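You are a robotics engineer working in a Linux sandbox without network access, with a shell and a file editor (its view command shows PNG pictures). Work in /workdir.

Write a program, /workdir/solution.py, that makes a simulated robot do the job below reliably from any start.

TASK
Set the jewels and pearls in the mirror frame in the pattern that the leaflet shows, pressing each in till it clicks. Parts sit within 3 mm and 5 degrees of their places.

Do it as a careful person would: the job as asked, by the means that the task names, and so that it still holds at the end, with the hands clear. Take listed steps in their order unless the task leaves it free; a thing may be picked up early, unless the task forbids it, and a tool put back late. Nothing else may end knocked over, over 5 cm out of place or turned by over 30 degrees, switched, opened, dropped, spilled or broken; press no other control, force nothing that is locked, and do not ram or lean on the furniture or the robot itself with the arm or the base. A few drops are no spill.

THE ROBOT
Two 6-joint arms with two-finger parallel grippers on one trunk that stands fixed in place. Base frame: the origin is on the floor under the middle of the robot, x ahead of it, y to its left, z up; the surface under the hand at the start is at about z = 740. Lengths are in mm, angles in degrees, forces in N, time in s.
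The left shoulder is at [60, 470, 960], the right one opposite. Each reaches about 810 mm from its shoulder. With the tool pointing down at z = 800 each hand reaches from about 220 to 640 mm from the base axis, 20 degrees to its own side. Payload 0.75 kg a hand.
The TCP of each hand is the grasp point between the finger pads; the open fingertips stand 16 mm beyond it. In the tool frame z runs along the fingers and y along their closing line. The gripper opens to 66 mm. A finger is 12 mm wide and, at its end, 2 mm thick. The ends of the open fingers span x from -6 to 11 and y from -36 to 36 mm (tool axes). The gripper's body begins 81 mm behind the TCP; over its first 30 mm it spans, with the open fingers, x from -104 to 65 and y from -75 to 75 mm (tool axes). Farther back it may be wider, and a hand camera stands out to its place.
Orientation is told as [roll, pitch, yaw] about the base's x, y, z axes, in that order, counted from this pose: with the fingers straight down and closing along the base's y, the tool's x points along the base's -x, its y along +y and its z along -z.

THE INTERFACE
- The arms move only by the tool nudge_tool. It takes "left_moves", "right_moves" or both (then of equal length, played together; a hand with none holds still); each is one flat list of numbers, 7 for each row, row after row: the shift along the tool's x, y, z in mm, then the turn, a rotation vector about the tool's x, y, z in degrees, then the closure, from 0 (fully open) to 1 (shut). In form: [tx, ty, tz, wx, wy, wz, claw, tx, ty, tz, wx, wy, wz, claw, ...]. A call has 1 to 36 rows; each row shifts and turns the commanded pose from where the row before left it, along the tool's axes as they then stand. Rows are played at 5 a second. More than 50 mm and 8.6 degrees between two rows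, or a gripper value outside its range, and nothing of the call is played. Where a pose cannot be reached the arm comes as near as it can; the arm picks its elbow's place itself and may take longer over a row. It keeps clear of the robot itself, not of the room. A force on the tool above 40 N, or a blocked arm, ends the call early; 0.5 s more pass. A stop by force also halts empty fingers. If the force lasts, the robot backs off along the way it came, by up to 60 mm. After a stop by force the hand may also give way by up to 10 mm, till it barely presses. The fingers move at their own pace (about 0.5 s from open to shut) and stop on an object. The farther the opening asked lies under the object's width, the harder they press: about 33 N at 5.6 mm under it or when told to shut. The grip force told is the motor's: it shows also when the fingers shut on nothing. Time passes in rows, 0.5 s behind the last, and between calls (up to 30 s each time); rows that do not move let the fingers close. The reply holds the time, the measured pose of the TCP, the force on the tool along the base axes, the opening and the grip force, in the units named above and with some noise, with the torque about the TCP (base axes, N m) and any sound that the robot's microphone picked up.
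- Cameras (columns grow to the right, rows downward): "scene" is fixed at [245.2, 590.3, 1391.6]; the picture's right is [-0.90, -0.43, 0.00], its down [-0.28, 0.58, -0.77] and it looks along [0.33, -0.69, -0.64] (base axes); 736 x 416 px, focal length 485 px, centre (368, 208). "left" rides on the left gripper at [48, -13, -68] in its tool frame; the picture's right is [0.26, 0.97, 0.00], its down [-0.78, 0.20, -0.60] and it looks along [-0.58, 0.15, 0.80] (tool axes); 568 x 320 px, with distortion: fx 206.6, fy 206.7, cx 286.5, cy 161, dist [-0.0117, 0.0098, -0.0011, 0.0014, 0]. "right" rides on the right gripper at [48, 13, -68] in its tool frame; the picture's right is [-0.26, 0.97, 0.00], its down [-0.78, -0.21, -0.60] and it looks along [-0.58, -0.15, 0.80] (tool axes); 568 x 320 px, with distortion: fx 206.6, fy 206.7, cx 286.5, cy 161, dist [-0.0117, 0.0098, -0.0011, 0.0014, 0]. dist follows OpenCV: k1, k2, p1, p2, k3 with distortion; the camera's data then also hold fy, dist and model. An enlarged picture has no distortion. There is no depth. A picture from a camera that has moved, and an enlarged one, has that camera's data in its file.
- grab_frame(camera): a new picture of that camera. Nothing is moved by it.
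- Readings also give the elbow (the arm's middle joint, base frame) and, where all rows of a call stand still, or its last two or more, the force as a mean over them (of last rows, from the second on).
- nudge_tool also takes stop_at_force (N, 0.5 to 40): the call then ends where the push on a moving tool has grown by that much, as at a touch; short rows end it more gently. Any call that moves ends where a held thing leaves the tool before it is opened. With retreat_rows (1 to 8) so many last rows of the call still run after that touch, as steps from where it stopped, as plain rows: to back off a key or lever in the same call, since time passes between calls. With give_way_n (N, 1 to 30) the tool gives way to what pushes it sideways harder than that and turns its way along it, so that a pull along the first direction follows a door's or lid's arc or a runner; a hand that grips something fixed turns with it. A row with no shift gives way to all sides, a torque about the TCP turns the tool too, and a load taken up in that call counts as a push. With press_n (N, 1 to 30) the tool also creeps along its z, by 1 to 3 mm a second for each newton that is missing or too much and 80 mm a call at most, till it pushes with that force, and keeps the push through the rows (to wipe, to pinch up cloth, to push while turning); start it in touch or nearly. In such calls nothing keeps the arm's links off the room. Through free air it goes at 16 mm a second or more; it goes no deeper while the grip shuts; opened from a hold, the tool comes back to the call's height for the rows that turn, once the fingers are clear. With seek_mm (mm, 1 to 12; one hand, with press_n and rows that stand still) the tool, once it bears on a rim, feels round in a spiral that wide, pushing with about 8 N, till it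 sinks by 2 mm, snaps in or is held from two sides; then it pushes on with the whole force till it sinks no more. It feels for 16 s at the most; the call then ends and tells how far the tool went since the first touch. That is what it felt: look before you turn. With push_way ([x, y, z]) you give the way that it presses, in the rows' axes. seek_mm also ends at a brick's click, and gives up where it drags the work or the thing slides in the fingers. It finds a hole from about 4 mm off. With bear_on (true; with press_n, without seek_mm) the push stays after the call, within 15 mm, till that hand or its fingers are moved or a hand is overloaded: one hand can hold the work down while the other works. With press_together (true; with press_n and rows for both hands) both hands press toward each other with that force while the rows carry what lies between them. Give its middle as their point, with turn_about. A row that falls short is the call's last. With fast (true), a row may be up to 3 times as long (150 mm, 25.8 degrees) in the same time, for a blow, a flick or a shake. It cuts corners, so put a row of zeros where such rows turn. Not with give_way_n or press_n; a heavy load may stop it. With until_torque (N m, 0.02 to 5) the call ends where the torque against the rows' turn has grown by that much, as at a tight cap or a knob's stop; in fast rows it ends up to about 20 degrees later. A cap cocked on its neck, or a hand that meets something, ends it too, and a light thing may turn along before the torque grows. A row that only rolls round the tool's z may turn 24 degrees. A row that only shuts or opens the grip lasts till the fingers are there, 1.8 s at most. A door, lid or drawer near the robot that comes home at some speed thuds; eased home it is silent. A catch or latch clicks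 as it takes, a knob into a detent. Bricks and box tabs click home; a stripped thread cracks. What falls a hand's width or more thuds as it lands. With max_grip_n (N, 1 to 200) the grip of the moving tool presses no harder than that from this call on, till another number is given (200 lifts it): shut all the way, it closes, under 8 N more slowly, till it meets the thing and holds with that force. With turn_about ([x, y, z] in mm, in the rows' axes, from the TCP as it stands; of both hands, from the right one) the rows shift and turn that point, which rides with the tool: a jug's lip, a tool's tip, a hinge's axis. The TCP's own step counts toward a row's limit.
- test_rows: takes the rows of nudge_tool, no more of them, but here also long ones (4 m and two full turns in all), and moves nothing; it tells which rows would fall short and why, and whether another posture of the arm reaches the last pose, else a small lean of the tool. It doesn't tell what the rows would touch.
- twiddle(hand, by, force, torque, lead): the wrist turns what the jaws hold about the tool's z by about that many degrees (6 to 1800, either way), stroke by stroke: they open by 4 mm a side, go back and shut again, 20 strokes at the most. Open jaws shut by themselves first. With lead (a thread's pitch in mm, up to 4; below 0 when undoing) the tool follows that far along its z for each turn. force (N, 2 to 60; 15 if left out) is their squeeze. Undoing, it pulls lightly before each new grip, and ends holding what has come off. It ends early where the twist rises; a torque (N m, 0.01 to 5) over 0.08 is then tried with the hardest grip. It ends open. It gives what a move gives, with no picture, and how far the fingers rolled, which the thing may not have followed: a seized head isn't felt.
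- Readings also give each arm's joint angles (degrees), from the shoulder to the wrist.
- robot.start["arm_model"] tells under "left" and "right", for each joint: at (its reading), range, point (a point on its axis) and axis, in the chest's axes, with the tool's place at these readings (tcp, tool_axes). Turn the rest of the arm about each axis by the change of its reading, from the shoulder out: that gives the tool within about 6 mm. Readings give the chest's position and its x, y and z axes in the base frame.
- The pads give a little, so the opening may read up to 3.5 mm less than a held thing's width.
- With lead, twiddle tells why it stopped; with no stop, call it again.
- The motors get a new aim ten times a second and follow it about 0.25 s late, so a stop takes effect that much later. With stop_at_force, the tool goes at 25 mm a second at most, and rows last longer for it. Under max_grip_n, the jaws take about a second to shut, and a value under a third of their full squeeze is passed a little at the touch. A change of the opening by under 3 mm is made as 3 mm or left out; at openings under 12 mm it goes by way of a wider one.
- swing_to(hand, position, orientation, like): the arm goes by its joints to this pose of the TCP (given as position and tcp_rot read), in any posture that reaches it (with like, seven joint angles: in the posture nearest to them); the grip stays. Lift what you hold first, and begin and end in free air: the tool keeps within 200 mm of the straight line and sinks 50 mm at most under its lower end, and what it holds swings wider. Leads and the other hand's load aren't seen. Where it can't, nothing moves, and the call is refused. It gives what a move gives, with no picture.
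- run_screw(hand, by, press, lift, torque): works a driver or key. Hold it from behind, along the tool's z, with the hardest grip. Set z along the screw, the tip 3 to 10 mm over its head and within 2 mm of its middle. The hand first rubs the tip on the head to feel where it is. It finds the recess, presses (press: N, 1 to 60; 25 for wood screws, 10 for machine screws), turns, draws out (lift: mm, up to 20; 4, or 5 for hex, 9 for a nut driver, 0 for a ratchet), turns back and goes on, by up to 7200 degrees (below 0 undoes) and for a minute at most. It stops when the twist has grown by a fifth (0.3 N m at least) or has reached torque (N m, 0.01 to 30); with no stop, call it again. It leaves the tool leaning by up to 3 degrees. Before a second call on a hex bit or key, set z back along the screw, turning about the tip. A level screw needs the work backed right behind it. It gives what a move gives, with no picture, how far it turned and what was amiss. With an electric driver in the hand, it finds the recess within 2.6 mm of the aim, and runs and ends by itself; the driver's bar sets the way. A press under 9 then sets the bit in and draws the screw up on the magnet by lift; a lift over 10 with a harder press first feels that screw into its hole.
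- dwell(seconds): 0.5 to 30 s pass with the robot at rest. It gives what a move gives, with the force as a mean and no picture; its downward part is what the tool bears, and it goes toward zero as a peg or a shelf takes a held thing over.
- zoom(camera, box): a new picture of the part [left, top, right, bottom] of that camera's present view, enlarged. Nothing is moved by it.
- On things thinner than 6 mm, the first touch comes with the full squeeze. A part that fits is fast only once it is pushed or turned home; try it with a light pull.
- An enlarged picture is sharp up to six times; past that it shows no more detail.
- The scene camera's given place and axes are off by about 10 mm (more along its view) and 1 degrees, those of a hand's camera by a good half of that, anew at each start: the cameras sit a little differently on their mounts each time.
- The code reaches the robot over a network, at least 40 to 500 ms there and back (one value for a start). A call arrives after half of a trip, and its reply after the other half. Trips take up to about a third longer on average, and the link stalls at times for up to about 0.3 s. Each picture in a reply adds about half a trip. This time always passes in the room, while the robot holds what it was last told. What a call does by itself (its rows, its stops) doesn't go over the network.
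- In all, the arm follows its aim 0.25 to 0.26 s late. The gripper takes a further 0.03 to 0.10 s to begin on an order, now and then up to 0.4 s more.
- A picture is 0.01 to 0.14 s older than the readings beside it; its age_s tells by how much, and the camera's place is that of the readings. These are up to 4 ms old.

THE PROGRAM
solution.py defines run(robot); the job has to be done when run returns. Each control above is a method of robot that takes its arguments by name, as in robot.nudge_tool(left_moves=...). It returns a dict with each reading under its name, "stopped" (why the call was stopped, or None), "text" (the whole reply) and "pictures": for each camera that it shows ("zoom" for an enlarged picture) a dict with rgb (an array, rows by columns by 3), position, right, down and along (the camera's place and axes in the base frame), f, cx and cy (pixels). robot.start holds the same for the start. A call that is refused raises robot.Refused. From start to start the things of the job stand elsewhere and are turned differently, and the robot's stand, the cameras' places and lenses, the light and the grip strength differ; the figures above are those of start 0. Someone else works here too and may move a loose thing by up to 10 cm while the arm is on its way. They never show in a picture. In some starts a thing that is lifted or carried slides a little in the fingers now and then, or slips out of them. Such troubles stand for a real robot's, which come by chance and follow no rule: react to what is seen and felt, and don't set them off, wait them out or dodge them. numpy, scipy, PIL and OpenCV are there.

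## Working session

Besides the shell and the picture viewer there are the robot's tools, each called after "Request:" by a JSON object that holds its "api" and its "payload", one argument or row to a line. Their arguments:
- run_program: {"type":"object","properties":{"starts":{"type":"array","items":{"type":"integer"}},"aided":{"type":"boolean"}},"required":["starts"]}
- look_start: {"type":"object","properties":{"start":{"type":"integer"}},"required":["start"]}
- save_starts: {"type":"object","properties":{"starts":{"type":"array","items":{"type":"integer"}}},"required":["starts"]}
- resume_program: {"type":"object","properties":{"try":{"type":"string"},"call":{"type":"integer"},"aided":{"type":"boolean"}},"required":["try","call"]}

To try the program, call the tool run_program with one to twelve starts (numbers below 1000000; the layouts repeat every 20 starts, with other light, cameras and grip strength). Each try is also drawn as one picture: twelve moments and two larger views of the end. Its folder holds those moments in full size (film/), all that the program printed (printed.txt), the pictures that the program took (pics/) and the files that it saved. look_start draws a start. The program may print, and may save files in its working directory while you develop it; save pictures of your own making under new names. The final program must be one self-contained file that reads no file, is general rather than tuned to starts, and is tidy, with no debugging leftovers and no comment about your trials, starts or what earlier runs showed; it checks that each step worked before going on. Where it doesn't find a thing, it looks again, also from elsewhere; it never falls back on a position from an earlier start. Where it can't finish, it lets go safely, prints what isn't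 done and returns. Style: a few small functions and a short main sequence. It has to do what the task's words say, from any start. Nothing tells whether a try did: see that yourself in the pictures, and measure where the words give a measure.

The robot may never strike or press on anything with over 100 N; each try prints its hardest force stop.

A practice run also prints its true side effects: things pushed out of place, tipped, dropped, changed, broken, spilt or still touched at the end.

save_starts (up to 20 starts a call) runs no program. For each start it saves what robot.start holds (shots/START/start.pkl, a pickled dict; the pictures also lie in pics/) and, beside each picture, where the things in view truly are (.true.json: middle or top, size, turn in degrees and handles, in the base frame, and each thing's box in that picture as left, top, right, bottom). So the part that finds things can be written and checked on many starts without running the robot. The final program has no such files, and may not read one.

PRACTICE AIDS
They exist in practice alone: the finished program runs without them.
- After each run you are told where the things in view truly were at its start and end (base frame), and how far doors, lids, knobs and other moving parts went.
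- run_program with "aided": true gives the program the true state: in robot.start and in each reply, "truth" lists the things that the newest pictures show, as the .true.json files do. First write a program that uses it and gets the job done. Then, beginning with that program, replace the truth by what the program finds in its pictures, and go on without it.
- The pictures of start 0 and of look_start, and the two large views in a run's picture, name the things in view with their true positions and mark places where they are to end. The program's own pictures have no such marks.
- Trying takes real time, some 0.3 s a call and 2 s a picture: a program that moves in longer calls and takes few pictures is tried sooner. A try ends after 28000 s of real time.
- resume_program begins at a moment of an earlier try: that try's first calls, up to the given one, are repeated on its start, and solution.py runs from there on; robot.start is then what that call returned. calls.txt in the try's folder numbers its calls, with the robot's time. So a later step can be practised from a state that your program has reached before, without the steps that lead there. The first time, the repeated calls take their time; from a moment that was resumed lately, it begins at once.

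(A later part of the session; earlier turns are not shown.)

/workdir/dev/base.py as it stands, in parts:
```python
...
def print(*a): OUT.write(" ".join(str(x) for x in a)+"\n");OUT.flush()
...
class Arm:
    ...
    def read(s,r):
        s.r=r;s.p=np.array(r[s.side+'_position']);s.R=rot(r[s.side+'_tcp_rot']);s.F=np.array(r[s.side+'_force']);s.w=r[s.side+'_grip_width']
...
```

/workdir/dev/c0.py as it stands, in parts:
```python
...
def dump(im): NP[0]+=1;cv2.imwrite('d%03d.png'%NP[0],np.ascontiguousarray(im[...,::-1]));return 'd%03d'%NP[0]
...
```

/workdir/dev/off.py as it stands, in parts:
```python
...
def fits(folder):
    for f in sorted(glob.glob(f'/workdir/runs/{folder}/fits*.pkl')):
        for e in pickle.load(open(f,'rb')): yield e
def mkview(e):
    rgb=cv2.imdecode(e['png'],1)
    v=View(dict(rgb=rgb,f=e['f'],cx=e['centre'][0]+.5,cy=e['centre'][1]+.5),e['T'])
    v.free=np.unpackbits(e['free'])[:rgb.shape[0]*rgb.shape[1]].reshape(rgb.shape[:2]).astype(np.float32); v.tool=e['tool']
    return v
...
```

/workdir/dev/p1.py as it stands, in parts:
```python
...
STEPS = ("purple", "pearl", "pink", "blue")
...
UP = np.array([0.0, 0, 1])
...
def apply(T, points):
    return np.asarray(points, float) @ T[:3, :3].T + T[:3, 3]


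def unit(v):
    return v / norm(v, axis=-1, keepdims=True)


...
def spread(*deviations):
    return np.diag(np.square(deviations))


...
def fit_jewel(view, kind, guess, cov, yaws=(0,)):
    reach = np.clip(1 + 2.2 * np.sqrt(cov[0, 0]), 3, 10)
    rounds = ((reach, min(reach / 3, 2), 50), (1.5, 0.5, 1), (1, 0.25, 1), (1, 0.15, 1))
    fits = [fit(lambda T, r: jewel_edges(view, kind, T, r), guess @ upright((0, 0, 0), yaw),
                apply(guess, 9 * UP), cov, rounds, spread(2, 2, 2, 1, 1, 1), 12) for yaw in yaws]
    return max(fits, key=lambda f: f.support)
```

```bash
cd /workdir && awk '/===== left blue \[461.   10.3/{f=1} /===== right blue \[ 539.3/{exit} f{print}' runs/013_start19/out.txt | grep -v '^\.' | cut -c1-200
```

```text
===== left blue [461.   10.3] (-2, 1)
   spot 3 [] d189
   jewel [459.5   7.9 761.8] [ -1.1  -0.5   1.8 -11.9   3.    5.9] 0.41 in hand [-3.1 -0.5 46.9] d190 blue(465,17,770 y-65 t12)
take blue 14.23 (8 az-64 t10) (7 az-49 t10)
   jewel [460.4   7.2 761.9] [ 0.9 -0.7  0.  -0.2  0.3 -1.1] 0.41 in hand [25.9  1.  51.7] d191 blue(465,17,770 y-65 t12)
   miss [ -6.    5.4 -34.    2.3   2.2  -0.7]
   jewel [460.7   6.7 761.6] [ 0.4 -0.5 -0.3 -0.1  0.1 -0.4] 0.35 in hand [ 5.1 -0.2 21.5] d192 blue(465,17,770 y-65 t12)
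   miss [-0.   0.1  1.5  0.2  0.3  0. ]
   jewel [460.3   5.7 759.7] [-0.3 -1.  -1.9 -0.1  0.1 -1. ] 0.26 in hand [ 6.8 -1.6 25.4] d193 blue(465,17,770 y-65 t12)
   miss [-1.8 -0.5 -2.5  0.3  0.6 -0.3]
   jewel [460.6   6.  759.6] [ 0.3  0.2 -0.1  0.   0.1 -0.4] 0.29 in hand [ 7.7 -0.6 23.1] d194 blue(465,17,770 y-65 t12)
   miss [-1.4  1.5 -0.8  0.3  0.7  0. ]
   jewel [461.7   7.1 759.6] [ 1.1  1.1 -0.   0.1  0.  -0.6] 0.27 in hand [ 7.5  0.5 22.5] d195 blue(465,18,771 y-60 t10)
   jewel [466.    9.6 777.9] [ 0.6 -0.4 -0.6 -0.2 -0.2  0.7] 0.47 in hand [ 6.9  0.8 23.3] d196 blue(468,18,791 y-46 t3)
   frame [-0.3  0.1  0.1  0.   0.1  0.1] 0.60 d197
   foot [ 5.8 -2.1 14.5] [-1.   0.9] aside [-3.1 -1.7  0.  -0.2  0.1  0. ] grip height [-1.   1.8  7. ]
   jewel [460.8  10.4 767.9] [-0.1 -0.  -0.1 -0.   0.   0.3] 0.44 in hand [ 7.   0.7 23.3] d198 blue(463,19,781 y-46 t4)
   frame [-0.2 -0.1 -0.2  0.1  0.1  0.1] 0.57 d199
   foot [ 0.8 -0.7  4.8] [-0.2  0.4] aside [ 0.2 -0.5  0.   0.  -0.1  0.3] grip height [-0.9  1.8  7.1]
   touched [ 0.3  0.2 -3.9]
   sunk [ 1.  -0.  -4.7] blue(463,19,772 y-45 t8)
   pressed False blue(463,19,771 y-42 t14)
   frame [-0.3 -0.  -0.4  0.2 -0.  -0.1] 0.55 d200
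   pressed home False d201
   frame [-0.8  1.  -0.   0.   0.  -0.1] 0.56 d202
   pressed home False d203
   frame [-0.2  0.2 -0.3  0.1 -0.1 -0.1] 0.56 d204
   pressed home False d205
RESULT (-2, 1) False blue(463,20,771 y-43 t14)
===== left blue [459.9  10.8] (-2, 1)
   spot 3 [] d206
   jewel [461.   10.6 756. ] [ 1.6  0.1 -3.8 -1.3  3.2 -3.6] 0.33 in hand [-2.8  0.8 44.1] d207 blue(463,20,771 y-43 t14)
take blue 13.33 (7 az-49 t10) (7 az-49 t10)
   jewel [459.8  11.3 756.5] [-1.2  0.6  0.5  0.2  0.2 -0.1] 0.32 in hand [21.4 -0.3 52.9] d208 blue(463,20,771 y-43 t14)
   miss [ -7.9   5.7 -32.2   2.1   1.6  -0.1]
   jewel [460.9  10.8 757.2] [ 1.2 -0.5  0.7 -0.1  0.1 -0.2] 0.30 in hand [ 6.4  1.  22.8] d209 blue(463,20,771 y-43 t14)
   miss [ 0.2  1.3  0.   0.4  0.5 -0. ]
   jewel [460.7   9.6 758.2] [-0.2 -1.2  1.   0.   0.  -1.6] 0.31 in hand [ 6.5  1.2 22.4] d210 blue(463,19,772 y-43 t14)
   jewel [463.4   8.6 791.8] [0.  0.3 0.4 0.5 0.1 0.1] 0.38 in hand [ 6.6  1.4 22. ] d211 blue(465,17,805 y-42 t10)
   frame [-0.3  0.1  0.2  0.   0.   0. ] 0.58 d212
   foot [ 4.1 -3.4 28.3] [-1.1  1.2] aside [ 0.8 -2.8  0.  -0.8 -0.6 -0.1] grip height [-2.2  1.2  5.7]
   jewel [459.2  11.4 767.8] [-0.3  0.2  0.2  0.5 -0.1  0.2] 0.47 in hand [ 7.   1.3 21.7] d213 blue(461,20,781 y-42 t11)
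   frame [ 0.   0.2 -0.1  0.2  0.1  0.1] 0.56 d214
   foot [ 0.  -0.5  4.6] [-0.6  0. ] aside [ 0.9 -0.6  0.  -0.3  0.3 -0.1] grip height [-1.9  0.9  5.5]
   jewel [459.3  10.5 768.6] [-0.3  0.   0.1  0.3 -0.   0. ] 0.49 in hand [ 7.1  1.2 21.5] d215 blue(461,19,781 y-42 t11)
   frame [-0.   0.4  0.3  0.2  0.1 -0. ] 0.56 d216
   foot [ 0.1 -1.5  5. ] [-0.2 -0.1] aside [ 0.8  0.4  0.  -0.5 -0.1  0.1] grip height [-1.6  0.8  5.4]
   touched [-0.  -0.9 -3.8]
   sunk [ 0.1 -0.2 -4.3] blue(461,20,772 y-41 t12)
   pressed False blue(462,21,771 y-40 t16)
   frame [-0.4  0.5  0.   0.   0.1 -0.1] 0.56 d217
   pressed home False d218
   frame [-0.3  0.2 -0.2  0.  -0.1 -0.1] 0.56 d219
   pressed home False d220
   frame [-0.1  0.4 -0.3  0.1 -0.  -0.1] 0.57 d221
   pressed home False d222
RESULT (-2, 1) False blue(461,22,771 y-41 t14)
===== left blue [459.3  11.7] (-2, 1)
   spot 3 [] d223
   jewel [459.3  13.3 758.6] [-0.8  1.7 -1.3 -0.7 -5.1  4. ] 0.37 in hand [ 5.9 -1.8 54. ] d224 blue(461,22,771 y-41 t14)
take blue 10.13 (5 az-49 t8) (5 az-49 t8)
   jewel [460.3  13.7 758.3] [ 1.   0.4 -0.3  0.  -0.1 -0.5] 0.35 in hand [13.4 -2.2 47.1] d225 blue(461,22,771 y-41 t14)
   miss [ -2.2   1.5 -25.4   1.2   0.9  -0.3]
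   jewel [461.   12.6 757.5] [ 0.7 -1.  -0.8  0.1 -0.1 -0.1] 0.33 in hand [ 5.6  0.2 24.9] d226 blue(461,22,771 y-41 t14)
   miss [ 0.1  0.4 -2.   0.4  0.4 -0.3]
   jewel [461.2  12.4 757.9] [ 0.3 -0.3  0.4 -0.1  0.1  1.4] 0.36 in hand [ 4.6  0.3 23.3] d227 blue(462,22,771 y-42 t15)
   jewel [461.6  10.1 775.6] [-0.2  0.2  0.1  0.   0.  -0.6] 0.43 in hand [ 4.8  0.3 23.1] d228 blue(464,19,789 y-43 t18)
   frame [-0.7  1.1  0.5  0.1  0.1 -0.1] 0.59 d229
   foot [ 3.4 -3.7 11.8] [-0.3  0.7] aside [-1.3  0.8  0.  -0.1 -0.3 -0. ] grip height [-1.4  3.4  6.6]
   jewel [459.3  11.7 768.9] [ 0.1  0.1  0.1  0.1 -0.1 -0.4] 0.38 in hand [ 4.9  0.5 23. ] d230 blue(461,21,782 y-43 t18)
   frame [ 0.1 -0.   0.   0.1  0.1  0. ] 0.57 d231
   foot [ 0.9 -1.5  5.6] [-0.3  0.4] aside [ 0.1  0.2  0.  -0.   0.  -0.1] grip height [-1.6  3.3  6.6]
   touched [ 1.2 -0.3 -1.4]
   sunk [ 0.1  0.6 -5.1] blue(460,23,772 y-43 t19)
   pressed False blue(460,23,771 y-42 t19)
   frame [-0.2 -0.2 -0.2  0.   0.   0. ] 0.57 d232
   pressed home False d233
   frame [-0.4  0.2 -0.  -0.  -0.1 -0. ] 0.56 d234
   pressed home False d235
   frame [ 0.1  0.2 -0.1  0.   0.  -0.1] 0.57 d236
   pressed home False d237
RESULT (-2, 1) False blue(460,23,771 y-45 t16)
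===== left blue [458.5  12.6] (-2, 1)
   spot 3 [] d238
   jewel [457.8  14.  756.8] [ 0.   0.8 -3.1  4.3  4.   1.6] 0.42 in hand [ 3.8  0.4 50.3] d239 blue(460,23,771 y-45 t16)
take blue 20.53 (10 az-49 t14) (10 az-49 t14)
   jewel [457.4  14.5 756.1] [-0.5  0.4 -0.7  0.2 -0.1 -0. ] 0.35 in hand [17.5 -0.5 52.4] d240 blue(460,23,771 y-45 t16)
   miss [ -4.1   3.4 -30.9   1.8   1.    0.2]
   jewel [457.1  15.2 759.3] [-0.3  0.7  3.2  0.1 -0.1 -0.3] 0.30 in hand [ 7.   0.7 20.4] d241 blue(460,23,771 y-45 t16)
   miss [ 0.1  1.   2.4  0.2  0.  -0. ]
   jewel [456.8  15.1 759.6] [-0.3 -0.1  0.3  0.1 -0.1 -0.9] 0.35 in hand [ 7.5 -0.4 21.3] d242 blue(460,23,771 y-45 t16)
   miss [-1.   0.5  1.5  0.   0.1  0. ]
   jewel [456.8  15.3 759.7] [-0.   0.2  0.   0.  -0.1 -0.5] 0.35 in hand [ 8.3  0.5 22.1] d243 blue(460,23,771 y-45 t16)
   miss [-0.7  1.6  0.5  0.1  0.3 -0.2]
   jewel [457.1  15.2 759.4] [ 0.2 -0.1 -0.3  0.  -0.  -2.1] 0.37 in hand [ 8.1  0.7 22.4] d244 blue(460,23,771 y-45 t16)
   jewel [462.8  11.4 790.9] [ 0.6 -0.2 -0.6  0.2  0.1 -1.2] 0.50 in hand [ 7.8  1.  23.1] d245 blue(465,20,803 y-45 t8)
   frame [-0.4  0.6  0.3 -0.   0.1 -0.1] 0.55 d246
   foot [ 5.2 -2.9 27.3] [-1.1  1.8] aside [-0.4 -3.2  0.  -0.2 -0.5 -0.1] grip height [-1.5  0.9  6.9]
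   jewel [457.9  13.1 766.7] [ 0.2 -0.2 -0.3  0.3 -0.  -0.3] 0.46 in hand [ 7.7  1.1 23.4] d247 blue(459,22,779 y-45 t10)
   frame [-0.1  0.1  0.4 -0.   0.2  0.2] 0.58 d248
   foot [ 0.3 -0.9  2.9] [-0.3 -0.2] aside [ 0.3  0.3  0.  -0.4  0.1  0.1] grip height [-1.6  1.1  7.2]
   touched [ 1.  -0.8 -4.9]
   sunk [ 1.1 -0.7 -5. ] blue(460,22,771 y-45 t10)
   pressed False blue(460,22,771 y-44 t14)
   frame [-0.3 -0.  -0.3  0.   0.  -0. ] 0.55 d249
   pressed home False d250
   frame [-0.3  0.7 -0.1  0.  -0.  -0.1] 0.57 d251
   pressed home False d252
   frame [-0.4  0.5 -0.2  0.  -0.1 -0.1] 0.58 d253
   pressed home False d254
RESULT (-2, 1) False blue(461,22,770 y-57 t0)
===== left blue [457.5  14. ] (-2, 1)
   spot 3 [] d255
   jewel [457.4  15.8 760.5] [-0.3  0.6  0.5  8.1 -0.9 -1.3] 0.43 in hand [-0.2  1.6 46.3] d256 blue(461,22,770 y-57 t0)
take blue 20.53 (10 az-49 t14) (10 az-49 t14)
   jewel [457.3  16.2 760.6] [-0.   0.4  0.1 -0.   0.1  1.1] 0.45 in hand [19.9 -4.1 51.4] d257 blue(461,22,770 y-57 t0)
   miss [ -5.4   4.9 -30.6   2.    1.7   0.4]
   jewel [457.9  16.  760.4] [ 0.5 -0.2 -0.2  0.2 -0.   0.6] 0.33 in hand [ 6.5  1.3 23.8] d258 blue(461,22,770 y-57 t0)
   miss [ 1.3  0.7 -0.7  0.4  0.3 -0.1]
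   jewel [459.8  15.5 757.2] [ 1.9 -0.6 -3.2  0.9  0.  -0.8] 0.33 in hand [ 5.7  1.3 27.3] d259 blue(461,22,770 y-56 t0)
   jewel [459.1   9.2 789.9] [ 0.1 -1.8 -0.6 -0.2  0.   0.1] 0.43 in hand [ 4.6  0.1 28.3] d260 blue(461,20,803 y-56 t11)
   frame [-0.7  0.4  0.6  0.  -0.1 -0.1] 0.56 d261
   foot [ 2.4 -6.1 25.8] [-0.6  2.2] aside [ 1.9  0.4  0.   0.4 -0.8 -0.1] grip height [-3.7  4.7 11.2]
   jewel [456.8  14.7 767.6] [-0.1 -0.  -0.1 -0.2 -0.   0.5] 0.48 in hand [ 4.6  0.1 28.4] d262 blue(458,25,781 y-57 t9)
   frame [0.5 0.4 0.1 0.1 0.1 0.1] 0.57 d263
   foot [ 0.  -0.9  4. ] [-0.5  0.6] aside [ 0.8 -0.2  0.   0.3  0.3  0.3] grip height [-3.6  4.7 11.3]
   touched [-0.3 -1.3 -3.5]
   sunk [-0.  -1.3 -3.6] blue(458,24,774 y-56 t7)
   pressed False blue(458,24,772 y-57 t5)
   frame [-0.6  0.5 -0.2  0.1 -0.  -0.2] 0.55 d264
   pressed home False d265
   frame [-0.1  0.2 -0.3  0.1 -0.  -0. ] 0.56 d266
   pressed home True d267
RESULT (-2, 1) True blue(460,23,769 y-55 t0)
```

```bash
cd /workdir && cat dev/mont.py; cd runs/013_start19 && python3 ../../dev/mont.py /tmp/a.png 3 560 d177.jpg d179.jpg d181.jpg d184.jpg d191.jpg d192.jpg d193.jpg d194.jpg d195.jpg d196.jpg d197.jpg d198.jpg
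```

```text
import sys,numpy as np,cv2
# usage: mont.py out cols width files...
out,cols,w=sys.argv[1],int(sys.argv[2]),int(sys.argv[3]);ims=[]
for f in sys.argv[4:]:
    im=cv2.imread(f);h=int(round(w*320/568));im=cv2.resize(im,(w,h),interpolation=cv2.INTER_AREA if im.shape[1]>w else cv2.INTER_CUBIC)
    cv2.putText(im,f.split('/')[-1][:-4],(4,14),0,.5,(0,255,0),1);ims.append(im)
while len(ims)%cols:ims.append(ims[0]*0)
cv2.imwrite(out,np.vstack([np.hstack(ims[i:i+cols]) for i in range(0,len(ims),cols)]))
```

View /tmp/a.png

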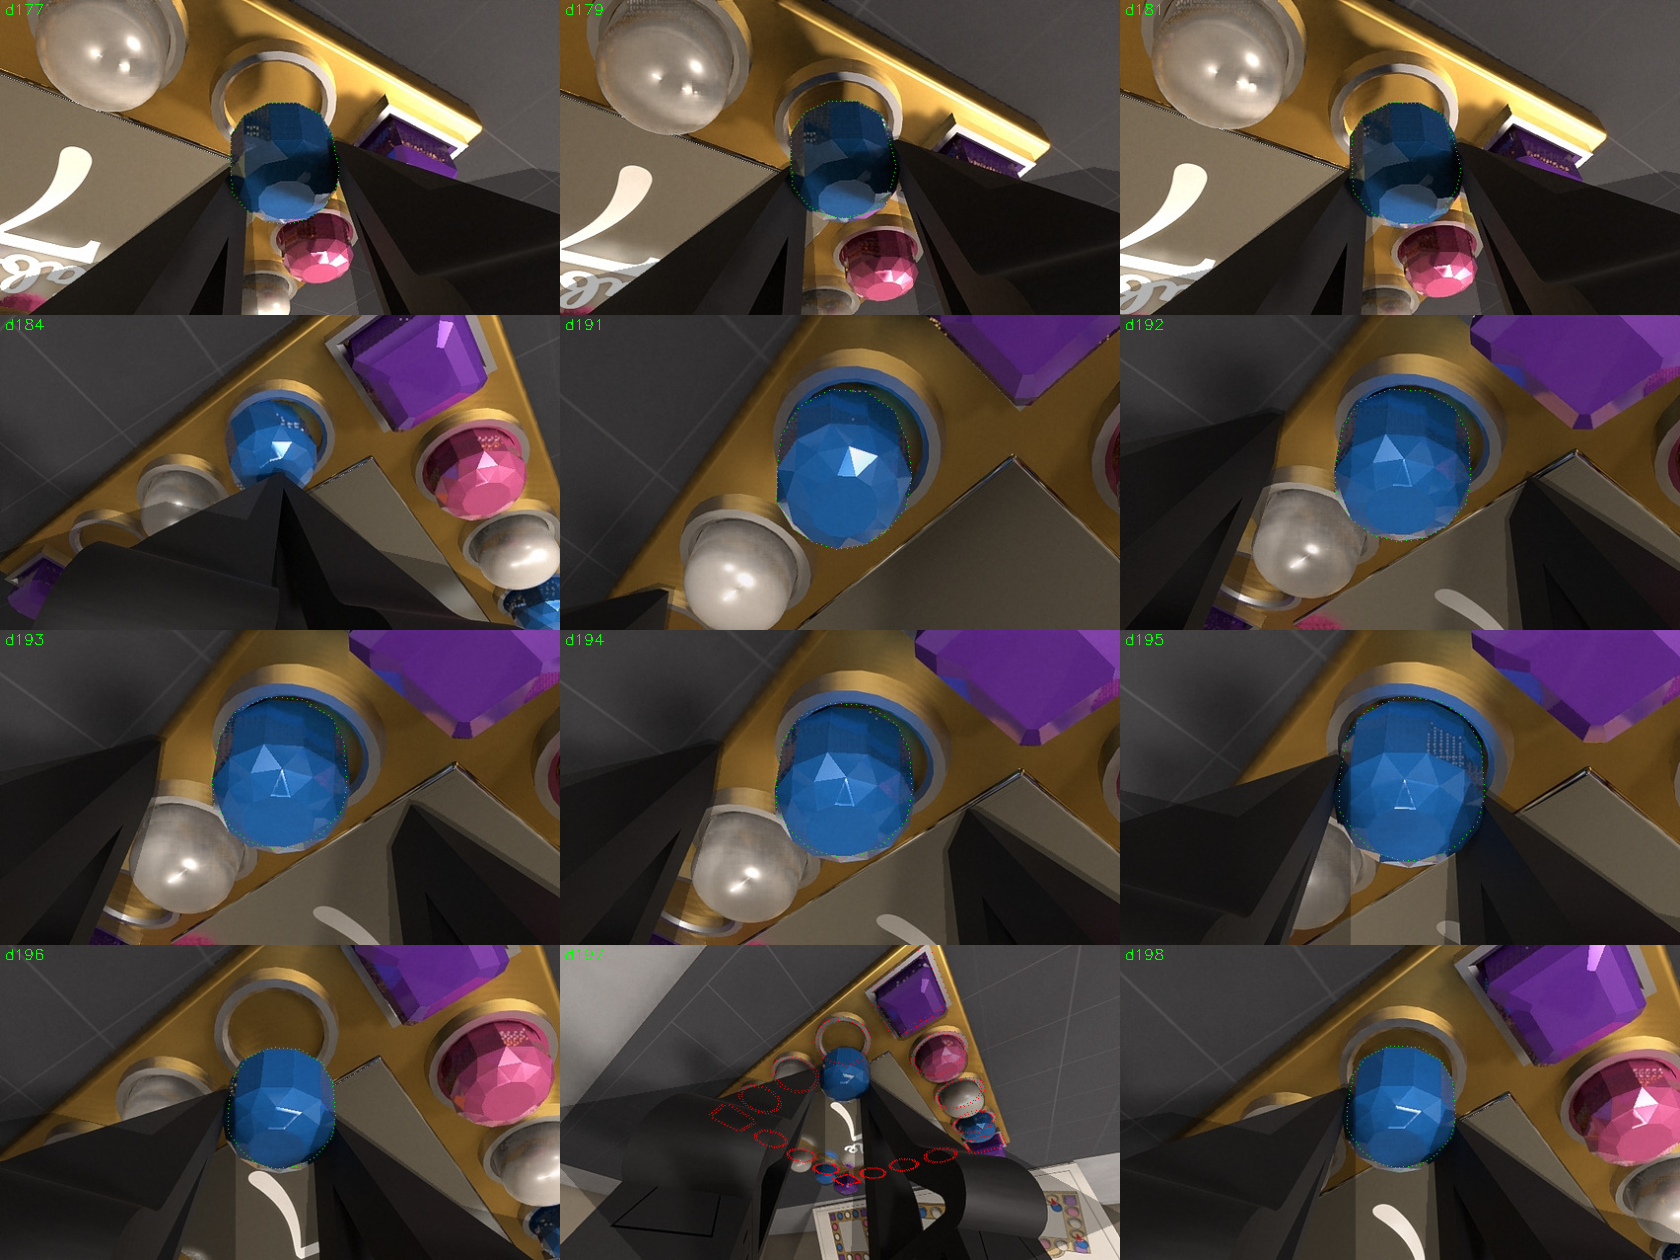

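```bash
cd /workdir && for d in runs/013_start14 runs/013_start19 runs/013_start22; do echo "## $d"; grep -v '^\.' $d/out.txt | grep -B7 '^LOST' | cut -c1-200; done; echo; echo "in-hand jumps:"; python3 - <<'E'
import glob,re,numpy as np
for d in sorted(glob.glob('/workdir/runs/01[23]_start*')):
    L=[l for l in open(d+'/out.txt') if not l.startswith('.')]
    prev=None;cur=''
    for i,l in enumerate(L):
        if l.startswith('====='): prev=None;cur=l[6:].strip()
        if l.startswith('   jewel') and i+1<len(L) and L[i+1].startswith('   frame'):
            a=[np.array(x.split(),float) for x in re.findall(r'\[([^\]]*)\]',l)]
            if np.linalg.norm(a[1][:3])>1.5: print(d[-11:],cur,l.strip()[20:])
E
```

```text
## runs/013_start14
   pressed True purp(415,-81,769 y-178 t1)
RESULT (-2, -2) True purp(415,-81,769 y-178 t0)
===== left purple [621.  209.9] (2, 2)
   spot 16 [('pu', 618, 218), ('pe', 558, 282), ('pe', 619, 158), ('pe', 621, 282)] d023
   jewel [617.8 217.3 750.1] [ 0.2 -1.1  2.1  0.4  0.2 -3.4] 0.66 in hand [12.7  9.7 87.2] d024 purp(615,215,758 y-90 t0)
take purple 42.03 (21 az0 t22) (21 az4 t22)
   jewel [617.8 217.2 751.1] [ 0.  -0.   1.   0.  -0.  -0.1] 0.07 in hand [17.7  1.2 33.9] d025 purp(560,173,758 y-93 t0)
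LOST purp(485,215,758 y-90 t0) pear(615,-235,759 y-90 t0) pink(485,275,758 y-90 t0) pear(615,275,759 y-90 t0) purp(415,-81,769 y-178 t0) blue(550,-175,758 y-90 t0) blue(485,155,758 y-90 t0) pink(550,-
--
   touched [ 1.5  0.8 -1.9]
   sunk [ 0.4  0.6 -2.8] pear(570,-31,771 y-44 t1)
   pressed True pear(570,-31,770 y-48 t1)
RESULT (2, -1) True pear(570,-31,770 y-48 t0)
===== right pearl [ 297.1 -459.5] (0, -2)
   spot 8 [] d094
   jewel [ 295.9 -460.9  748.1] [-1.2 -1.4 -0.3 -0.1  0.1 -0.2] 0.10 in hand [ -2.1 -19.9  84.2] d095 pear(408,-2,770 y-125 t0)
LOST purp(403,78,769 y-176 t0) pear(570,-31,770 y-48 t0) pink(485,275,758 y-90 t0) pear(408,-2,770 y-125 t0) purp(413,-81,769 y-178 t0) blue(550,-175,758 y-90 t0) blue(485,155,758 y-90 t0) pear(483,83
## runs/013_start19
   spot 16 [('pu', 611, -287), ('pe', 611, -226), ('pi', 484, -286), ('pi', 547, -286), ('bl', 484, -226), ('bl', 547, -227), ('bl', 546, -170)] d011
   spot 17 [('pu', 549, 146), ('pu', 613, 207), ('pe', 549, 207), ('pe', 549, 267), ('pe', 615, 148), ('pe', 614, 269), ('bl', 489, 146)] d012
===== left purple [613.1 207.1] (-2, -2)
   spot 17 [('pu', 612, 208), ('pe', 548, 267), ('pe', 614, 271), ('pe', 616, 148)] d013
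   jewel [612.  207.  752.2] [-0.4 -0.4  2.5 -0.2 -0.  -3.4] 0.65 in hand [21.6  1.3 92.3] d014 purp(615,215,758 y-90 t0)
take purple 51.84 (26 az1 t26) (26 az-85 t26)
   jewel [613.  206.9 752.5] [ 1.  -0.1  0.3  0.   0.   0.1] 0.05 in hand [14.3 -0.9 32. ] d015 purp(679,197,758 y-82 t0)
LOST purp(485,215,758 y-90 t0) pear(615,-235,759 y-90 t0) pink(485,275,758 y-90 t0) pear(615,275,759 y-90 t0) purp(550,155,758 y-90 t0) blue(550,-175,758 y-90 t0) blue(485,155,758 y-90 t0) pear(550,27
## runs/013_start22
   pressed home False d116
   frame [-0.1  0.4 -0.1 -0.1  0.   0. ] 0.52 d117
   pressed home True d118
RESULT (2, 0) True pink(568,7,769 y-59 t0)
===== left pink [323.8 515.4] (-1, 2)
   spot 6 [] d119
   jewel [322.8 517.9 749.3] [-1.   2.4  0.1  0.  -0.  -1.1] 0.05 in hand [-0.4 19.4 82.4] d120 pink(568,7,769 y-59 t0)
LOST purp(406,81,769 y-177 t0) pear(570,-33,770 y-55 t0) pink(568,7,769 y-59 t0) pear(567,47,770 y-111 t0) purp(566,87,769 y-87 t0) blue(550,-174,758 y-90 t0) blue(484,156,758 y-90 t0) pear(409,1,770 

in-hand jumps:
012_start11 left pearl [552.6 224.7] (-2, 0) 82.7] [-1.3  1.5  2.7  0.3  0.7  0.2] 0.49 in hand [ 4.3  0.  22.3] d090 pear(399,2,793 y-118 t1)
/012_start7 left purple [553.1 167.1] (2, 2) 77.9] [ 2.4  1.1 -1.4 -0.2  0.2  1. ] 0.49 in hand [ 8.8  0.9 26.1] d043 purp(575,66,787 y-91 t2)
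/012_start7 right pink [ 559.5 -298.8] (2, 0) 76.1] [ 0.1  1.  -2.7  0.1 -0.1 -0.7] 0.33 in hand [10.9  0.3 26.1] d133 pink(566,-1,784 y-37 t1)
013_start12 right purple [ 619.8 -297.2] (2, -2) 75.9] [ 1.8 -0.2 -0.7  0.2  0.5  1. ] 0.59 in hand [ 8.  -0.8 24.5] d019 purp(574,-65,786 y-86 t1)
013_start12 left purple [551.5 152.7] (2, 2) 75.6] [ 1.8  0.6 -1.  -0.1 -0.1 -0.4] 0.47 in hand [ 7.8  0.5 23.2] d041 purp(564,84,785 y-87 t1)
013_start13 left purple [560.8 139. ] (2, 2) 75.7] [ 1.4  0.5 -0.9 -0.  -0.2 -0.1] 0.47 in hand [ 8.1  0.3 23.4] d030 purp(552,96,783 y-85 t1)
013_start14 left purple [496.5 222.8] (-2, 2) 73.7] [-0.1  0.3 -2.  -0.3  0.5 -0.1] 0.63 in hand [ 4.1 -0.  23.6] d032 purp(409,76,782 y-176 t2)
013_start14 right purple [ 622.6 -293.5] (2, -2) 74.5] [-0.   0.2 -1.6 -0.3 -0.3 -0.2] 0.51 in hand [10.   0.  24.5] d041 purp(577,-67,783 y-87 t2)
013_start14 left pearl [553.3 275.9] (0, 2) 78.6] [-1.7  1.1  2.9  0.5  0.7  0.1] 0.50 in hand [ 3.2  0.3 20.7] d081 pear(485,84,790 y-111 t0)
013_start16 left purple [557.6 154.5] (2, 2) 74.2] [ 1.6  0.7 -0.9 -0.  -0.  -0.1] 0.52 in hand [ 8.4  0.6 23.1] d030 purp(563,87,783 y-85 t1)
013_start16 right purple [ 618.9 -290.8] (2, -2) 67.2] [ 1.   0.1 -1.3 -0.3  0.4 -0.9] 0.45 in hand [ 9.  -0.4 24.5] d053 purp(570,-71,777 y-86 t1)
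013_start16 right blue [ 555.1 -171.4] (1, -2) 64.5] [ 2.   0.4 -3.9  0.4 -0.3 -2. ] 0.29 in hand [ 4.9 -1.3 25.8] d145 blue(528,-74,779 y-80 t0)
013_start16 right blue [ 484.1 -233.5] (-2, -1) 72.7] [ 2.5  1.4 -3.6  1.8  0.8  1.8] 0.35 in hand [ 0.8 -0.7 26.3] d190 blue(482,-67,785 y-75 t1)
013_start16 right blue [ 484.1 -233.5] (-2, -1) 70. ] [-1.3 -0.5  1.6  1.2  1.8  1.8] 0.35 in hand [ 2.3  0.3 24.3] d194 blue(478,-71,781 y-75 t2)
013_start18 right purple [ 613.4 -294.2] (2, -2) 68.5] [ 1.  -0.2 -1.3  0.6  0.2  0.7] 0.49 in hand [10.2 -0.2 25.6] d025 purp(573,-69,777 y-87 t2)
013_start18 left pearl [554.1 213.3] (-2, 0) 79.7] [-1.1  0.9  2.6  0.4  0.4  0. ] 0.53 in hand [ 2.4 -0.1 20.9] d084 pear(409,5,788 y-129 t0)
013_start19 left pearl [617.2 270.5] (0, -2) 72.6] [-0.5  0.7 -2.1  0.2 -0.8 -0.1] 0.40 in hand [12.6  0.3 22.9] d071 pear(501,-65,783 y-93 t1)
013_start19 right pink [ 535.3 -301.2] (-1, -2) 75.3] [-0.1  0.2 -2.8  0.2 -0.5  1.1] 0.45 in hand [ 3.7  0.  25. ] d146 pink(461,-67,784 y-59 t1)
013_start19 right blue [ 533.8 -188.2] (-2, 1) 65.1] [ 1.9  1.4 -3.5 -1.1 -1.  -4.3] 0.36 in hand [ 5.7 -1.1 25.7] d179 blue(465,18,778 y-70 t1)
013_start19 left blue [457.5  14. ] (-2, 1) 89.9] [ 0.1 -1.8 -0.6 -0.2  0.   0.1] 0.43 in hand [ 4.6  0.1 28.3] d260 blue(461,20,803 y-56 t11)
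013_start20 right purple [ 625.3 -285.2] (2, -2) 78.2] [ 1.9 -0.4 -1.   0.1  0.5 -0.3] 0.53 in hand [ 9.5 -0.7 24.1] d021 purp(568,-57,787 y-87 t2)
013_start21 right purple [572.2 -69.9] (2, -2) 94.3] [ 1.8 -0.4  0.2  0.5  0.1 -1.1] 0.42 in hand [ 8.2  0.  23.8] d038 purp(591,-42,806 y-84 t16)
013_start22 left purple [543.  156.3] (2, 2) 73.8] [ 1.4  0.5 -0.8  0.  -0.3 -0.1] 0.53 in hand [ 9.4  0.4 22.9] d034 purp(574,83,783 y-87 t1)
013_start22 left pearl [545.7 212.9] (0, 2) 78.2] [-1.7  1.1  2.8  0.2  0.7  0.1] 0.41 in hand [ 4.  -0.  21.4] d102 pear(488,81,788 y-105 t1)
013_start22 right blue [ 477.2 -234.7] (-2, -1) 61.8] [ 1.6  0.7 -3.9  1.  -0.8 -1.3] 0.24 in hand [ 1.4 -1.1 26.6] d181 blue(483,-47,777 y-74 t0)
```

```bash
cd /workdir && cat dev/off.py; python3 dev/mont.py /tmp/a.png 2 850 runs/013_start19/d179.jpg runs/013_start16/d145.jpg runs/013_start16/d190.jpg runs/013_start22/d181.jpg
```

```text
# offline helpers: load code + stored fits
import pickle,sys,numpy as np,os,glob,time
os.chdir('/workdir/tmp')
exec(open('/workdir/dev/p1.py').read()+open('/workdir/dev/p2.py').read())
def note(*a): pass
np.set_printoptions(precision=1,suppress=True,linewidth=200,legacy='1.25')
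def fits(folder):
    for f in sorted(glob.glob(f'/workdir/runs/{folder}/fits*.pkl')):
        for e in pickle.load(open(f,'rb')): yield e
def mkview(e):
    rgb=cv2.imdecode(e['png'],1)
    v=View(dict(rgb=rgb,f=e['f'],cx=e['centre'][0]+.5,cy=e['centre'][1]+.5),e['T'])
    v.free=np.unpackbits(e['free'])[:rgb.shape[0]*rgb.shape[1]].reshape(rgb.shape[:2]).astype(np.float32); v.tool=e['tool']
    return v
def draw(v,F,jew=(),name='a.png'):
    im=(v.raw*(0.7+0.3*v.free[...,None])).astype(np.uint8)
    pts=[(u,(255,0,0)) for o in (-1,1) for u in v.project(apply(F,RIMS[0]+o*RIMS[1]))] if F is not None else []
    for k,T in jew: pts+=[(u,(0,255,0)) for u in v.project(outline(v,apply(T,SHAPES[k]))[0])]
    for u,c in pts:
        u=np.round(u).astype(int)
        if 0<=u[0]<im.shape[1] and 0<=u[1]<im.shape[0]: im[u[1],u[0]]=c
    cv2.imwrite(name,im[...,::-1])
```

View /tmp/a.png

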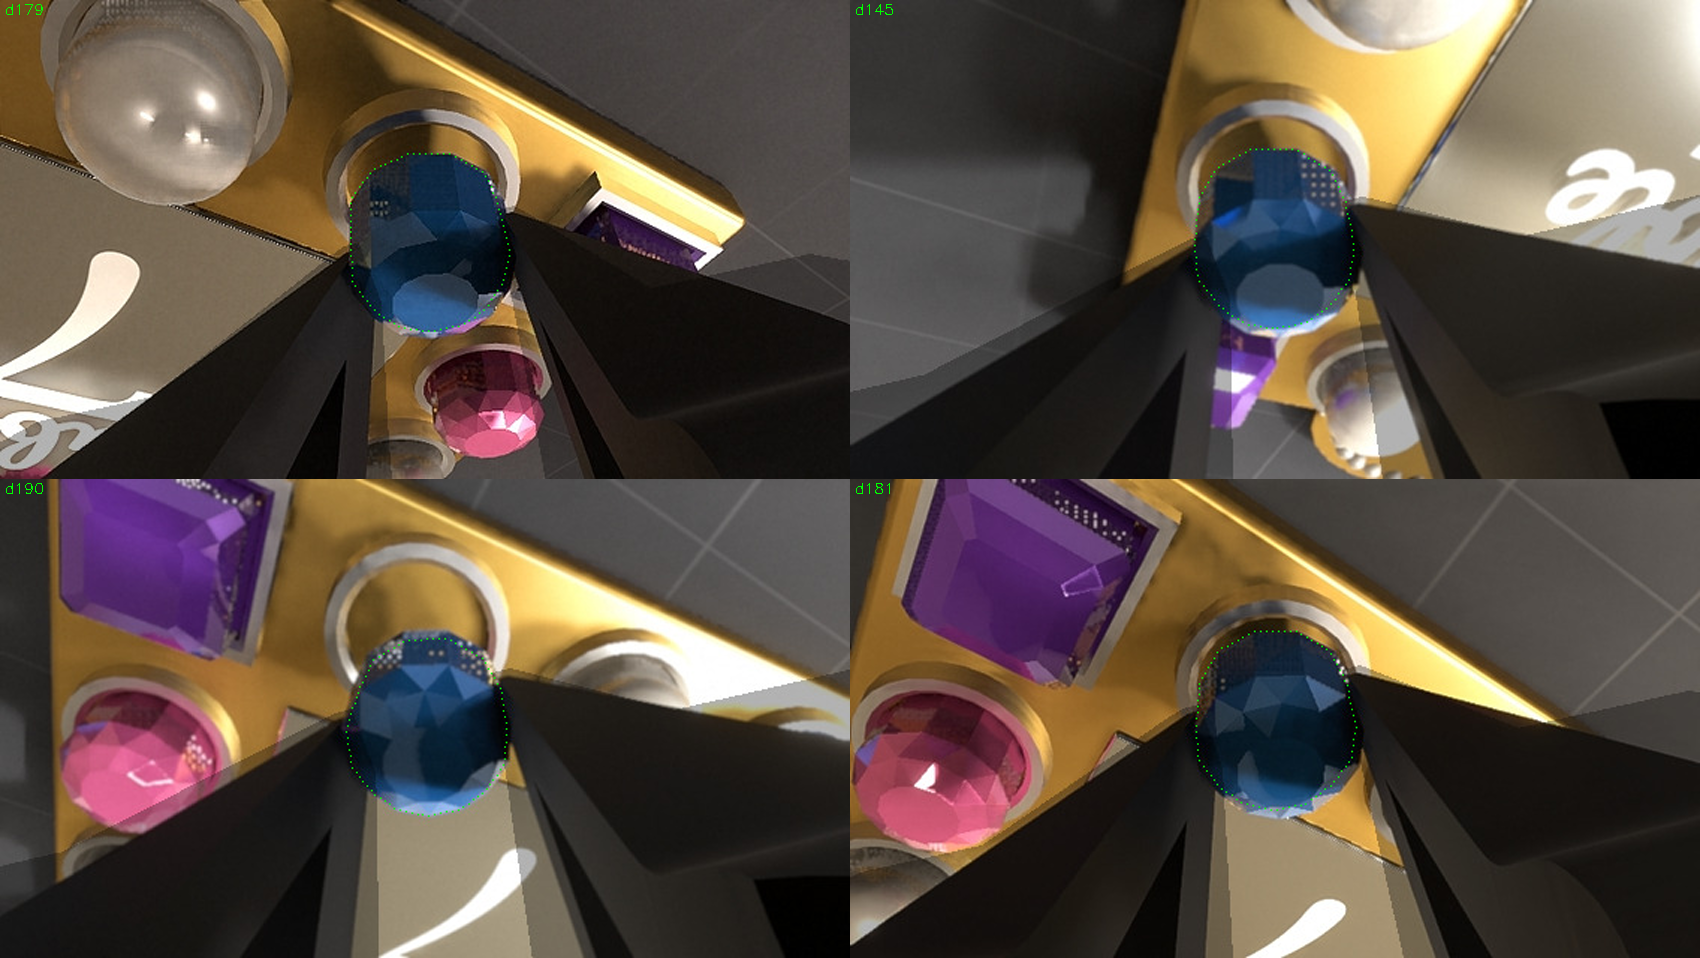

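```bash
mkdir -p /workdir/tmp && cd /workdir && cat > dev/m14.py <<'E'
exec(open('/workdir/dev/off.py').read())
import re
rows=[]
for d in sorted(glob.glob('/workdir/runs/01[23]_start*')):
    name=d.split('/')[-1]
    F=[dict(n=e['n'],T=e['T'],tool=e['tool'],args=e['args'],out=e['out'],truth=e['truth']) for e in fits(name) if e['name']=='jewel']
    seq=None
    for e in F:
        cov=e['args'][2]; s=np.sqrt(cov[0,0]); kind=e['args'][0]
        if abs(s-1.5)<.01 and abs(np.sqrt(cov[5,5])-6)<.01: seq=[]; rows.append((name,kind,seq))
        elif abs(s-1)>.01: continue
        sup,P,step,_=e['out']; c=apply(P,9*UP); los=unit(c-e['T'][:3,3]); dep=step[:3]@los; lat=step[:3]-dep*los
        h=inv(e['tool'])@P
        seq.append((e['n'],sup,dep,norm(lat),norm(c-e['T'][:3,3]),h[:3,3],step))
pickle.dump(rows,open('/workdir/tmp/held.pkl','wb'))
for name,kind,seq in rows:
    if any(q[3]>0.8 for q in seq[1:]): print(name,kind,[(q[0],round(q[1],2),round(q[2],1),round(q[3],1)) for q in seq],[q[6] for q in seq[1:] if q[3]>.8])
for k in STEPS:
    S=[s for n,kk,s in rows if kk==k and len(s)>=3]
    print(k,len(S),'support',np.mean([[q[1] for q in s[:3]] for s in S],0).round(2),'depth step mean',np.mean([[q[2] for q in s[:3]] for s in S],0).round(2).tolist(),'sd',np.std([[q[2] for q in s[:3]] for s in S],0).round(2).tolist(),'lat',np.median([[q[3] for q in s[:3]] for s in S],0).round(2).tolist())
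E
python3 dev/m14.py
```

```text
012_start7 pink [(132, 0.61, 1.8, 0.3), (133, 0.33, 2.0, 2.1), (135, 0.35, 0.2, 0.3)] [array([ 0.1,  1. , -2.7,  0.1, -0.1, -0.7])]
013_start13 purple [(63, 0.45, -0.2, 0.8), (64, 0.4, 0.3, 0.8), (69, 0.43, 0.1, 0.8), (71, 0.38, 0.1, 0.2), (73, 0.41, 0.3, 0.5), (75, 0.39, 0.2, 0.3), (77, 0.43, 0.2, 0.2), (79, 0.43, 0.1, 0.1), (81, 0.44, -0.1, 0.0)] [array([-0.3, -0.1, -0.8, -0.9, -0. ,  1. ])]
013_start14 purple [(31, 0.6, -0.9, 0.8), (32, 0.63, 1.7, 1.2), (34, 0.66, 0.7, 0.1)] [array([-0.1,  0.3, -2. , -0.3,  0.5, -0.1])]
013_start14 purple [(40, 0.53, -0.5, 1.0), (41, 0.51, 0.9, 1.3), (43, 0.59, 1.3, 0.3)] [array([-0. ,  0.2, -1.6, -0.3, -0.3, -0.2])]
013_start14 purple [(52, 0.52, 0.4, 0.6), (53, 0.49, -0.7, 0.9), (55, 0.49, -0.6, 0.2)] [array([-0.6,  0.8,  0.6, -0.1, -0. ,  0.2])]
013_start18 purple [(22, 0.53, -0.6, 0.5), (23, 0.51, 0.4, 0.9), (25, 0.49, 1.6, 0.4), (27, 0.54, 0.5, 0.1)] [array([-0.2,  0.4, -0.9, -0.3, -0.2, -0.6])]
013_start19 pearl [(70, 0.43, 0.4, 1.1), (71, 0.4, 0.3, 2.3), (73, 0.47, 0.1, 0.1)] [array([-0.5,  0.7, -2.1,  0.2, -0.8, -0.1])]
013_start19 pink [(145, 0.58, 0.3, 0.4), (146, 0.45, 2.4, 1.5), (148, 0.49, 0.1, 0.0)] [array([-0.1,  0.2, -2.8,  0.2, -0.5,  1.1])]
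013_start19 blue [(176, 0.63, 0.1, 0.5), (177, 0.44, 0.1, 0.2), (179, 0.24, 2.6, 0.8), (181, 0.36, -0.1, 0.3)] [array([ 1.2,  0.6, -2.4, -0.1,  0.1, -0.7])]
013_start19 blue [(259, 0.25, 0.9, 0.6), (260, 0.43, 1.3, 1.4), (262, 0.48, 0.0, 0.1)] [array([ 0.1, -1.8, -0.6, -0.2,  0. ,  0.1])]
013_start20 purple [(30, 0.51, -0.7, 0.5), (31, 0.57, 0.2, 1.0), (33, 0.59, 0.6, 0.0)] [array([-0.3,  0.4, -0.9,  0.2, -0.1, -2.6])]
013_start21 purple [(33, 0.41, -0.5, 0.5), (34, 0.34, 0.1, 1.5), (36, 0.37, 0.9, 1.2), (38, 0.42, 1.4, 1.2), (40, 0.38, 0.6, 0.2)] [array([-0. , -1.5,  0. , -0.8, -0.1,  0.8]), array([ 0.6,  1.1, -0.8, -0.4, -0.1, -0.9]), array([ 1.8, -0.4,  0.2,  0.5,  0.1, -1.1])]
013_start22 blue [(176, 0.59, 0.2, 0.5), (177, 0.37, 0.5, 0.1), (179, 0.33, 0.2, 0.1), (181, 0.18, 0.7, 0.9), (183, 0.34, 0.6, 0.2)] [array([ 0.4, -0.7, -0.8,  0. , -0.1,  0.1])]
purple 51 support [0.5 0.6 0.6] depth step mean [-0.34, 0.45, 0.19] sd [0.77, 0.85, 0.5] lat [0.62, 0.23, 0.11]
pearl 60 support [0.4 0.5 0.5] depth step mean [0.25, -0.51, -0.22] sd [0.63, 0.84, 0.16] lat [0.55, 0.07, 0.05]
pink 36 support [0.6 0.5 0.5] depth step mean [0.39, 0.34, -0.04] sd [0.45, 0.51, 0.17] lat [0.38, 0.11, 0.05]
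blue 53 support [0.6 0.4 0.4] depth step mean [0.24, 0.26, 0.03] sd [0.29, 0.34, 0.51] lat [0.47, 0.12, 0.1]
```

```bash
cd /workdir && cat > dev/m15.py <<'E'
exec(open('/workdir/dev/off.py').read())
cases=[('013_start19',176,181),('013_start16',142,147),('013_start16',189,194),('013_start22',176,183),('012_start7',132,135),('013_start19',145,148),('013_start19',70,73),('013_start14',31,34),('013_start14',80,83),('013_start22',101,104),('013_start12',40,43)]
for name,a,b in cases:
    E={}
    for e in fits(name):
        if e['name']=='jewel' and a<=e['n']<=b: E.setdefault(e['n'],e)
    E=[E[k] for k in sorted(E)]
    print(name,E[0]['args'][0],[e['n'] for e in E])
    for cov in (spread(1,1,1,1,1,2),spread(.5,.5,2,1,1,2),spread(.3,.3,2,.7,.7,2)):
        held=inv(E[0]['tool'])@E[0]['out'][1]; o=[(round(E[0]['out'][0],2),held[:3,3].round(1).tolist())]
        for e in E[1:]:
            v=mkview(e); f=fit_jewel(v,e['args'][0],e['tool']@held,cov); w=fit_jewel(v,e['args'][0],e['tool']@held,9*cov)
            held=inv(e['tool'])@f.pose; o.append((round(f.support,2),round(w.support,2),held[:3,3].round(1).tolist()))
        print('   ',o)
E
python3 dev/m15.py
```

```text
013_start19 blue [176, 177, 179, 181]
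    [(0.63, [7.2, -0.3, 21.8]), (0.44, 0.41, [7.0, -0.3, 21.7]), (0.24, 0.36, [6.4, -0.8, 24.3]), (0.38, 0.4, [5.9, -0.4, 24.8])]
    [(0.63, [7.2, -0.3, 21.8]), (0.44, 0.44, [7.0, -0.3, 21.6]), (0.2, 0.36, [7.0, -1.1, 23.6]), (0.4, 0.4, [6.9, -0.3, 22.2])]
    [(0.63, [7.2, -0.3, 21.8]), (0.43, 0.44, [7.0, -0.3, 21.6]), (0.3, 0.31, [7.1, -0.3, 21.7]), (0.42, 0.43, [7.0, -0.3, 21.8])]
013_start16 blue [142, 143, 145, 147]
    [(0.58, [6.2, -0.3, 21.2]), (0.34, 0.32, [5.8, -0.3, 21.7]), (0.2, 0.29, [5.5, -0.3, 23.7]), (0.34, 0.36, [5.1, -0.9, 24.8])]
    [(0.58, [6.2, -0.3, 21.2]), (0.33, 0.35, [5.9, -0.3, 21.6]), (0.2, 0.27, [5.9, -0.5, 23.5]), (0.33, 0.31, [5.2, -0.8, 24.3])]
    [(0.58, [6.2, -0.3, 21.2]), (0.33, 0.34, [6.0, -0.3, 21.3]), (0.25, 0.25, [6.0, -0.3, 21.3]), (0.36, 0.36, [5.9, -0.3, 21.5])]
013_start16 blue [189, 190, 192, 194]
    [(0.61, [3.5, -0.3, 22.5]), (0.27, 0.35, [3.2, -0.4, 23.1]), (0.3, 0.31, [3.1, -0.4, 23.1]), (0.33, 0.34, [3.1, -0.4, 23.2])]
    [(0.61, [3.5, -0.3, 22.5]), (0.27, 0.34, [3.3, -0.4, 22.9]), (0.3, 0.3, [3.1, -0.4, 23.1]), (0.33, 0.34, [3.1, -0.4, 23.1])]
    [(0.61, [3.5, -0.3, 22.5]), (0.26, 0.28, [3.4, -0.4, 22.8]), (0.29, 0.31, [3.2, -0.4, 22.9]), (0.33, 0.33, [3.2, -0.4, 23.0])]
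013_start22 blue [176, 177, 179, 181, 183]
    [(0.59, [3.1, -0.3, 21.9]), (0.37, 0.31, [2.8, -0.3, 22.3]), (0.33, 0.31, [2.8, -0.4, 22.5]), (0.18, 0.24, [3.0, -1.2, 23.3]), (0.23, 0.34, [2.5, -0.9, 23.8])]
    [(0.59, [3.1, -0.3, 21.9]), (0.37, 0.38, [2.8, -0.3, 22.3]), (0.33, 0.33, [2.8, -0.4, 22.5]), (0.2, 0.24, [2.5, -0.7, 23.9]), (0.29, 0.33, [1.9, -0.8, 25.3])]
    [(0.59, [3.1, -0.3, 21.9]), (0.37, 0.38, [2.9, -0.3, 22.1]), (0.33, 0.33, [2.8, -0.4, 22.4]), (0.23, 0.24, [2.9, -0.4, 22.3]), (0.31, 0.31, [2.8, -0.4, 22.3])]
012_start7 pink [132, 133, 135]
    [(0.61, [10.1, -0.4, 23.5]), (0.33, 0.42, [10.9, 0.3, 26.1]), (0.35, 0.44, [10.9, 0.0, 26.4])]
    [(0.61, [10.1, -0.4, 23.5]), (0.37, 0.42, [11.4, -0.5, 25.6]), (0.38, 0.43, [11.3, -0.6, 25.6])]
    [(0.61, [10.1, -0.4, 23.5]), (0.37, 0.41, [11.4, -0.5, 25.5]), (0.38, 0.42, [11.3, -0.5, 25.5])]
013_start19 pink [145, 146, 148]
    [(0.58, [3.7, -0.2, 22.1]), (0.45, 0.47, [3.7, 0.0, 25.0]), (0.49, 0.49, [3.7, -0.0, 25.1])]
    [(0.58, [3.7, -0.2, 22.1]), (0.48, 0.49, [3.6, -0.0, 25.3]), (0.48, 0.49, [3.6, -0.0, 25.2])]
    [(0.58, [3.7, -0.2, 22.1]), (0.48, 0.48, [3.6, -0.0, 25.2]), (0.48, 0.49, [3.6, -0.0, 25.2])]
013_start19 pearl [70, 71, 73]
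    [(0.43, [10.7, 0.1, 21.6]), (0.4, 0.47, [12.6, 0.3, 22.9]), (0.47, 0.49, [12.5, 0.3, 23.0])]
    [(0.43, [10.7, 0.1, 21.6]), (0.43, 0.47, [12.4, 0.4, 23.5]), (0.46, 0.49, [12.4, 0.4, 23.3])]
    [(0.43, [10.7, 0.1, 21.6]), (0.4, 0.46, [12.3, 0.4, 23.6]), (0.44, 0.48, [12.4, 0.3, 23.5])]
013_start14 purple [31, 32, 34]
    [(0.6, [3.8, 0.1, 21.5]), (0.63, 0.68, [4.1, -0.0, 23.6]), (0.66, 0.68, [3.8, -0.1, 24.2])]
    [(0.6, [3.8, 0.1, 21.5]), (0.64, 0.68, [4.0, -0.1, 24.0]), (0.66, 0.68, [3.8, -0.1, 24.4])]
    [(0.6, [3.8, 0.1, 21.5]), (0.63, 0.68, [4.0, 0.0, 23.9]), (0.67, 0.68, [3.9, 0.0, 24.3])]
013_start14 pearl [80, 81, 83]
    [(0.5, [1.1, 0.6, 23.6]), (0.5, 0.56, [3.2, 0.3, 20.7]), (0.49, 0.49, [3.4, 0.2, 20.3])]
    [(0.5, [1.1, 0.6, 23.6]), (0.37, 0.56, [1.0, 0.5, 23.5]), (0.29, 0.48, [0.9, 0.6, 23.6])]
    [(0.5, [1.1, 0.6, 23.6]), (0.37, 0.55, [1.0, 0.5, 23.5]), (0.29, 0.47, [0.9, 0.6, 23.5])]
013_start22 pearl [101, 102, 104]
    [(0.28, [2.7, 1.1, 22.8]), (0.45, 0.5, [4.1, -0.0, 21.2]), (0.43, 0.45, [4.3, -0.2, 20.8])]
    [(0.28, [2.7, 1.1, 22.8]), (0.24, 0.49, [2.8, 1.1, 23.2]), (0.26, 0.43, [2.5, 1.2, 23.2])]
    [(0.28, [2.7, 1.1, 22.8]), (0.24, 0.48, [2.8, 1.1, 23.3]), (0.25, 0.42, [2.6, 1.1, 23.1])]
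013_start12 purple [40, 41, 43]
    [(0.54, [9.1, -0.1, 21.6]), (0.47, 0.53, [7.8, 0.5, 23.2]), (0.56, 0.56, [7.7, 0.4, 23.6])]
    [(0.54, [9.1, -0.1, 21.6]), (0.43, 0.51, [8.5, 0.0, 20.8]), (0.46, 0.55, [8.3, 0.3, 21.4])]
    [(0.54, [9.1, -0.1, 21.6]), (0.42, 0.49, [8.6, -0.0, 20.5]), (0.43, 0.53, [8.5, 0.1, 20.9])]
```

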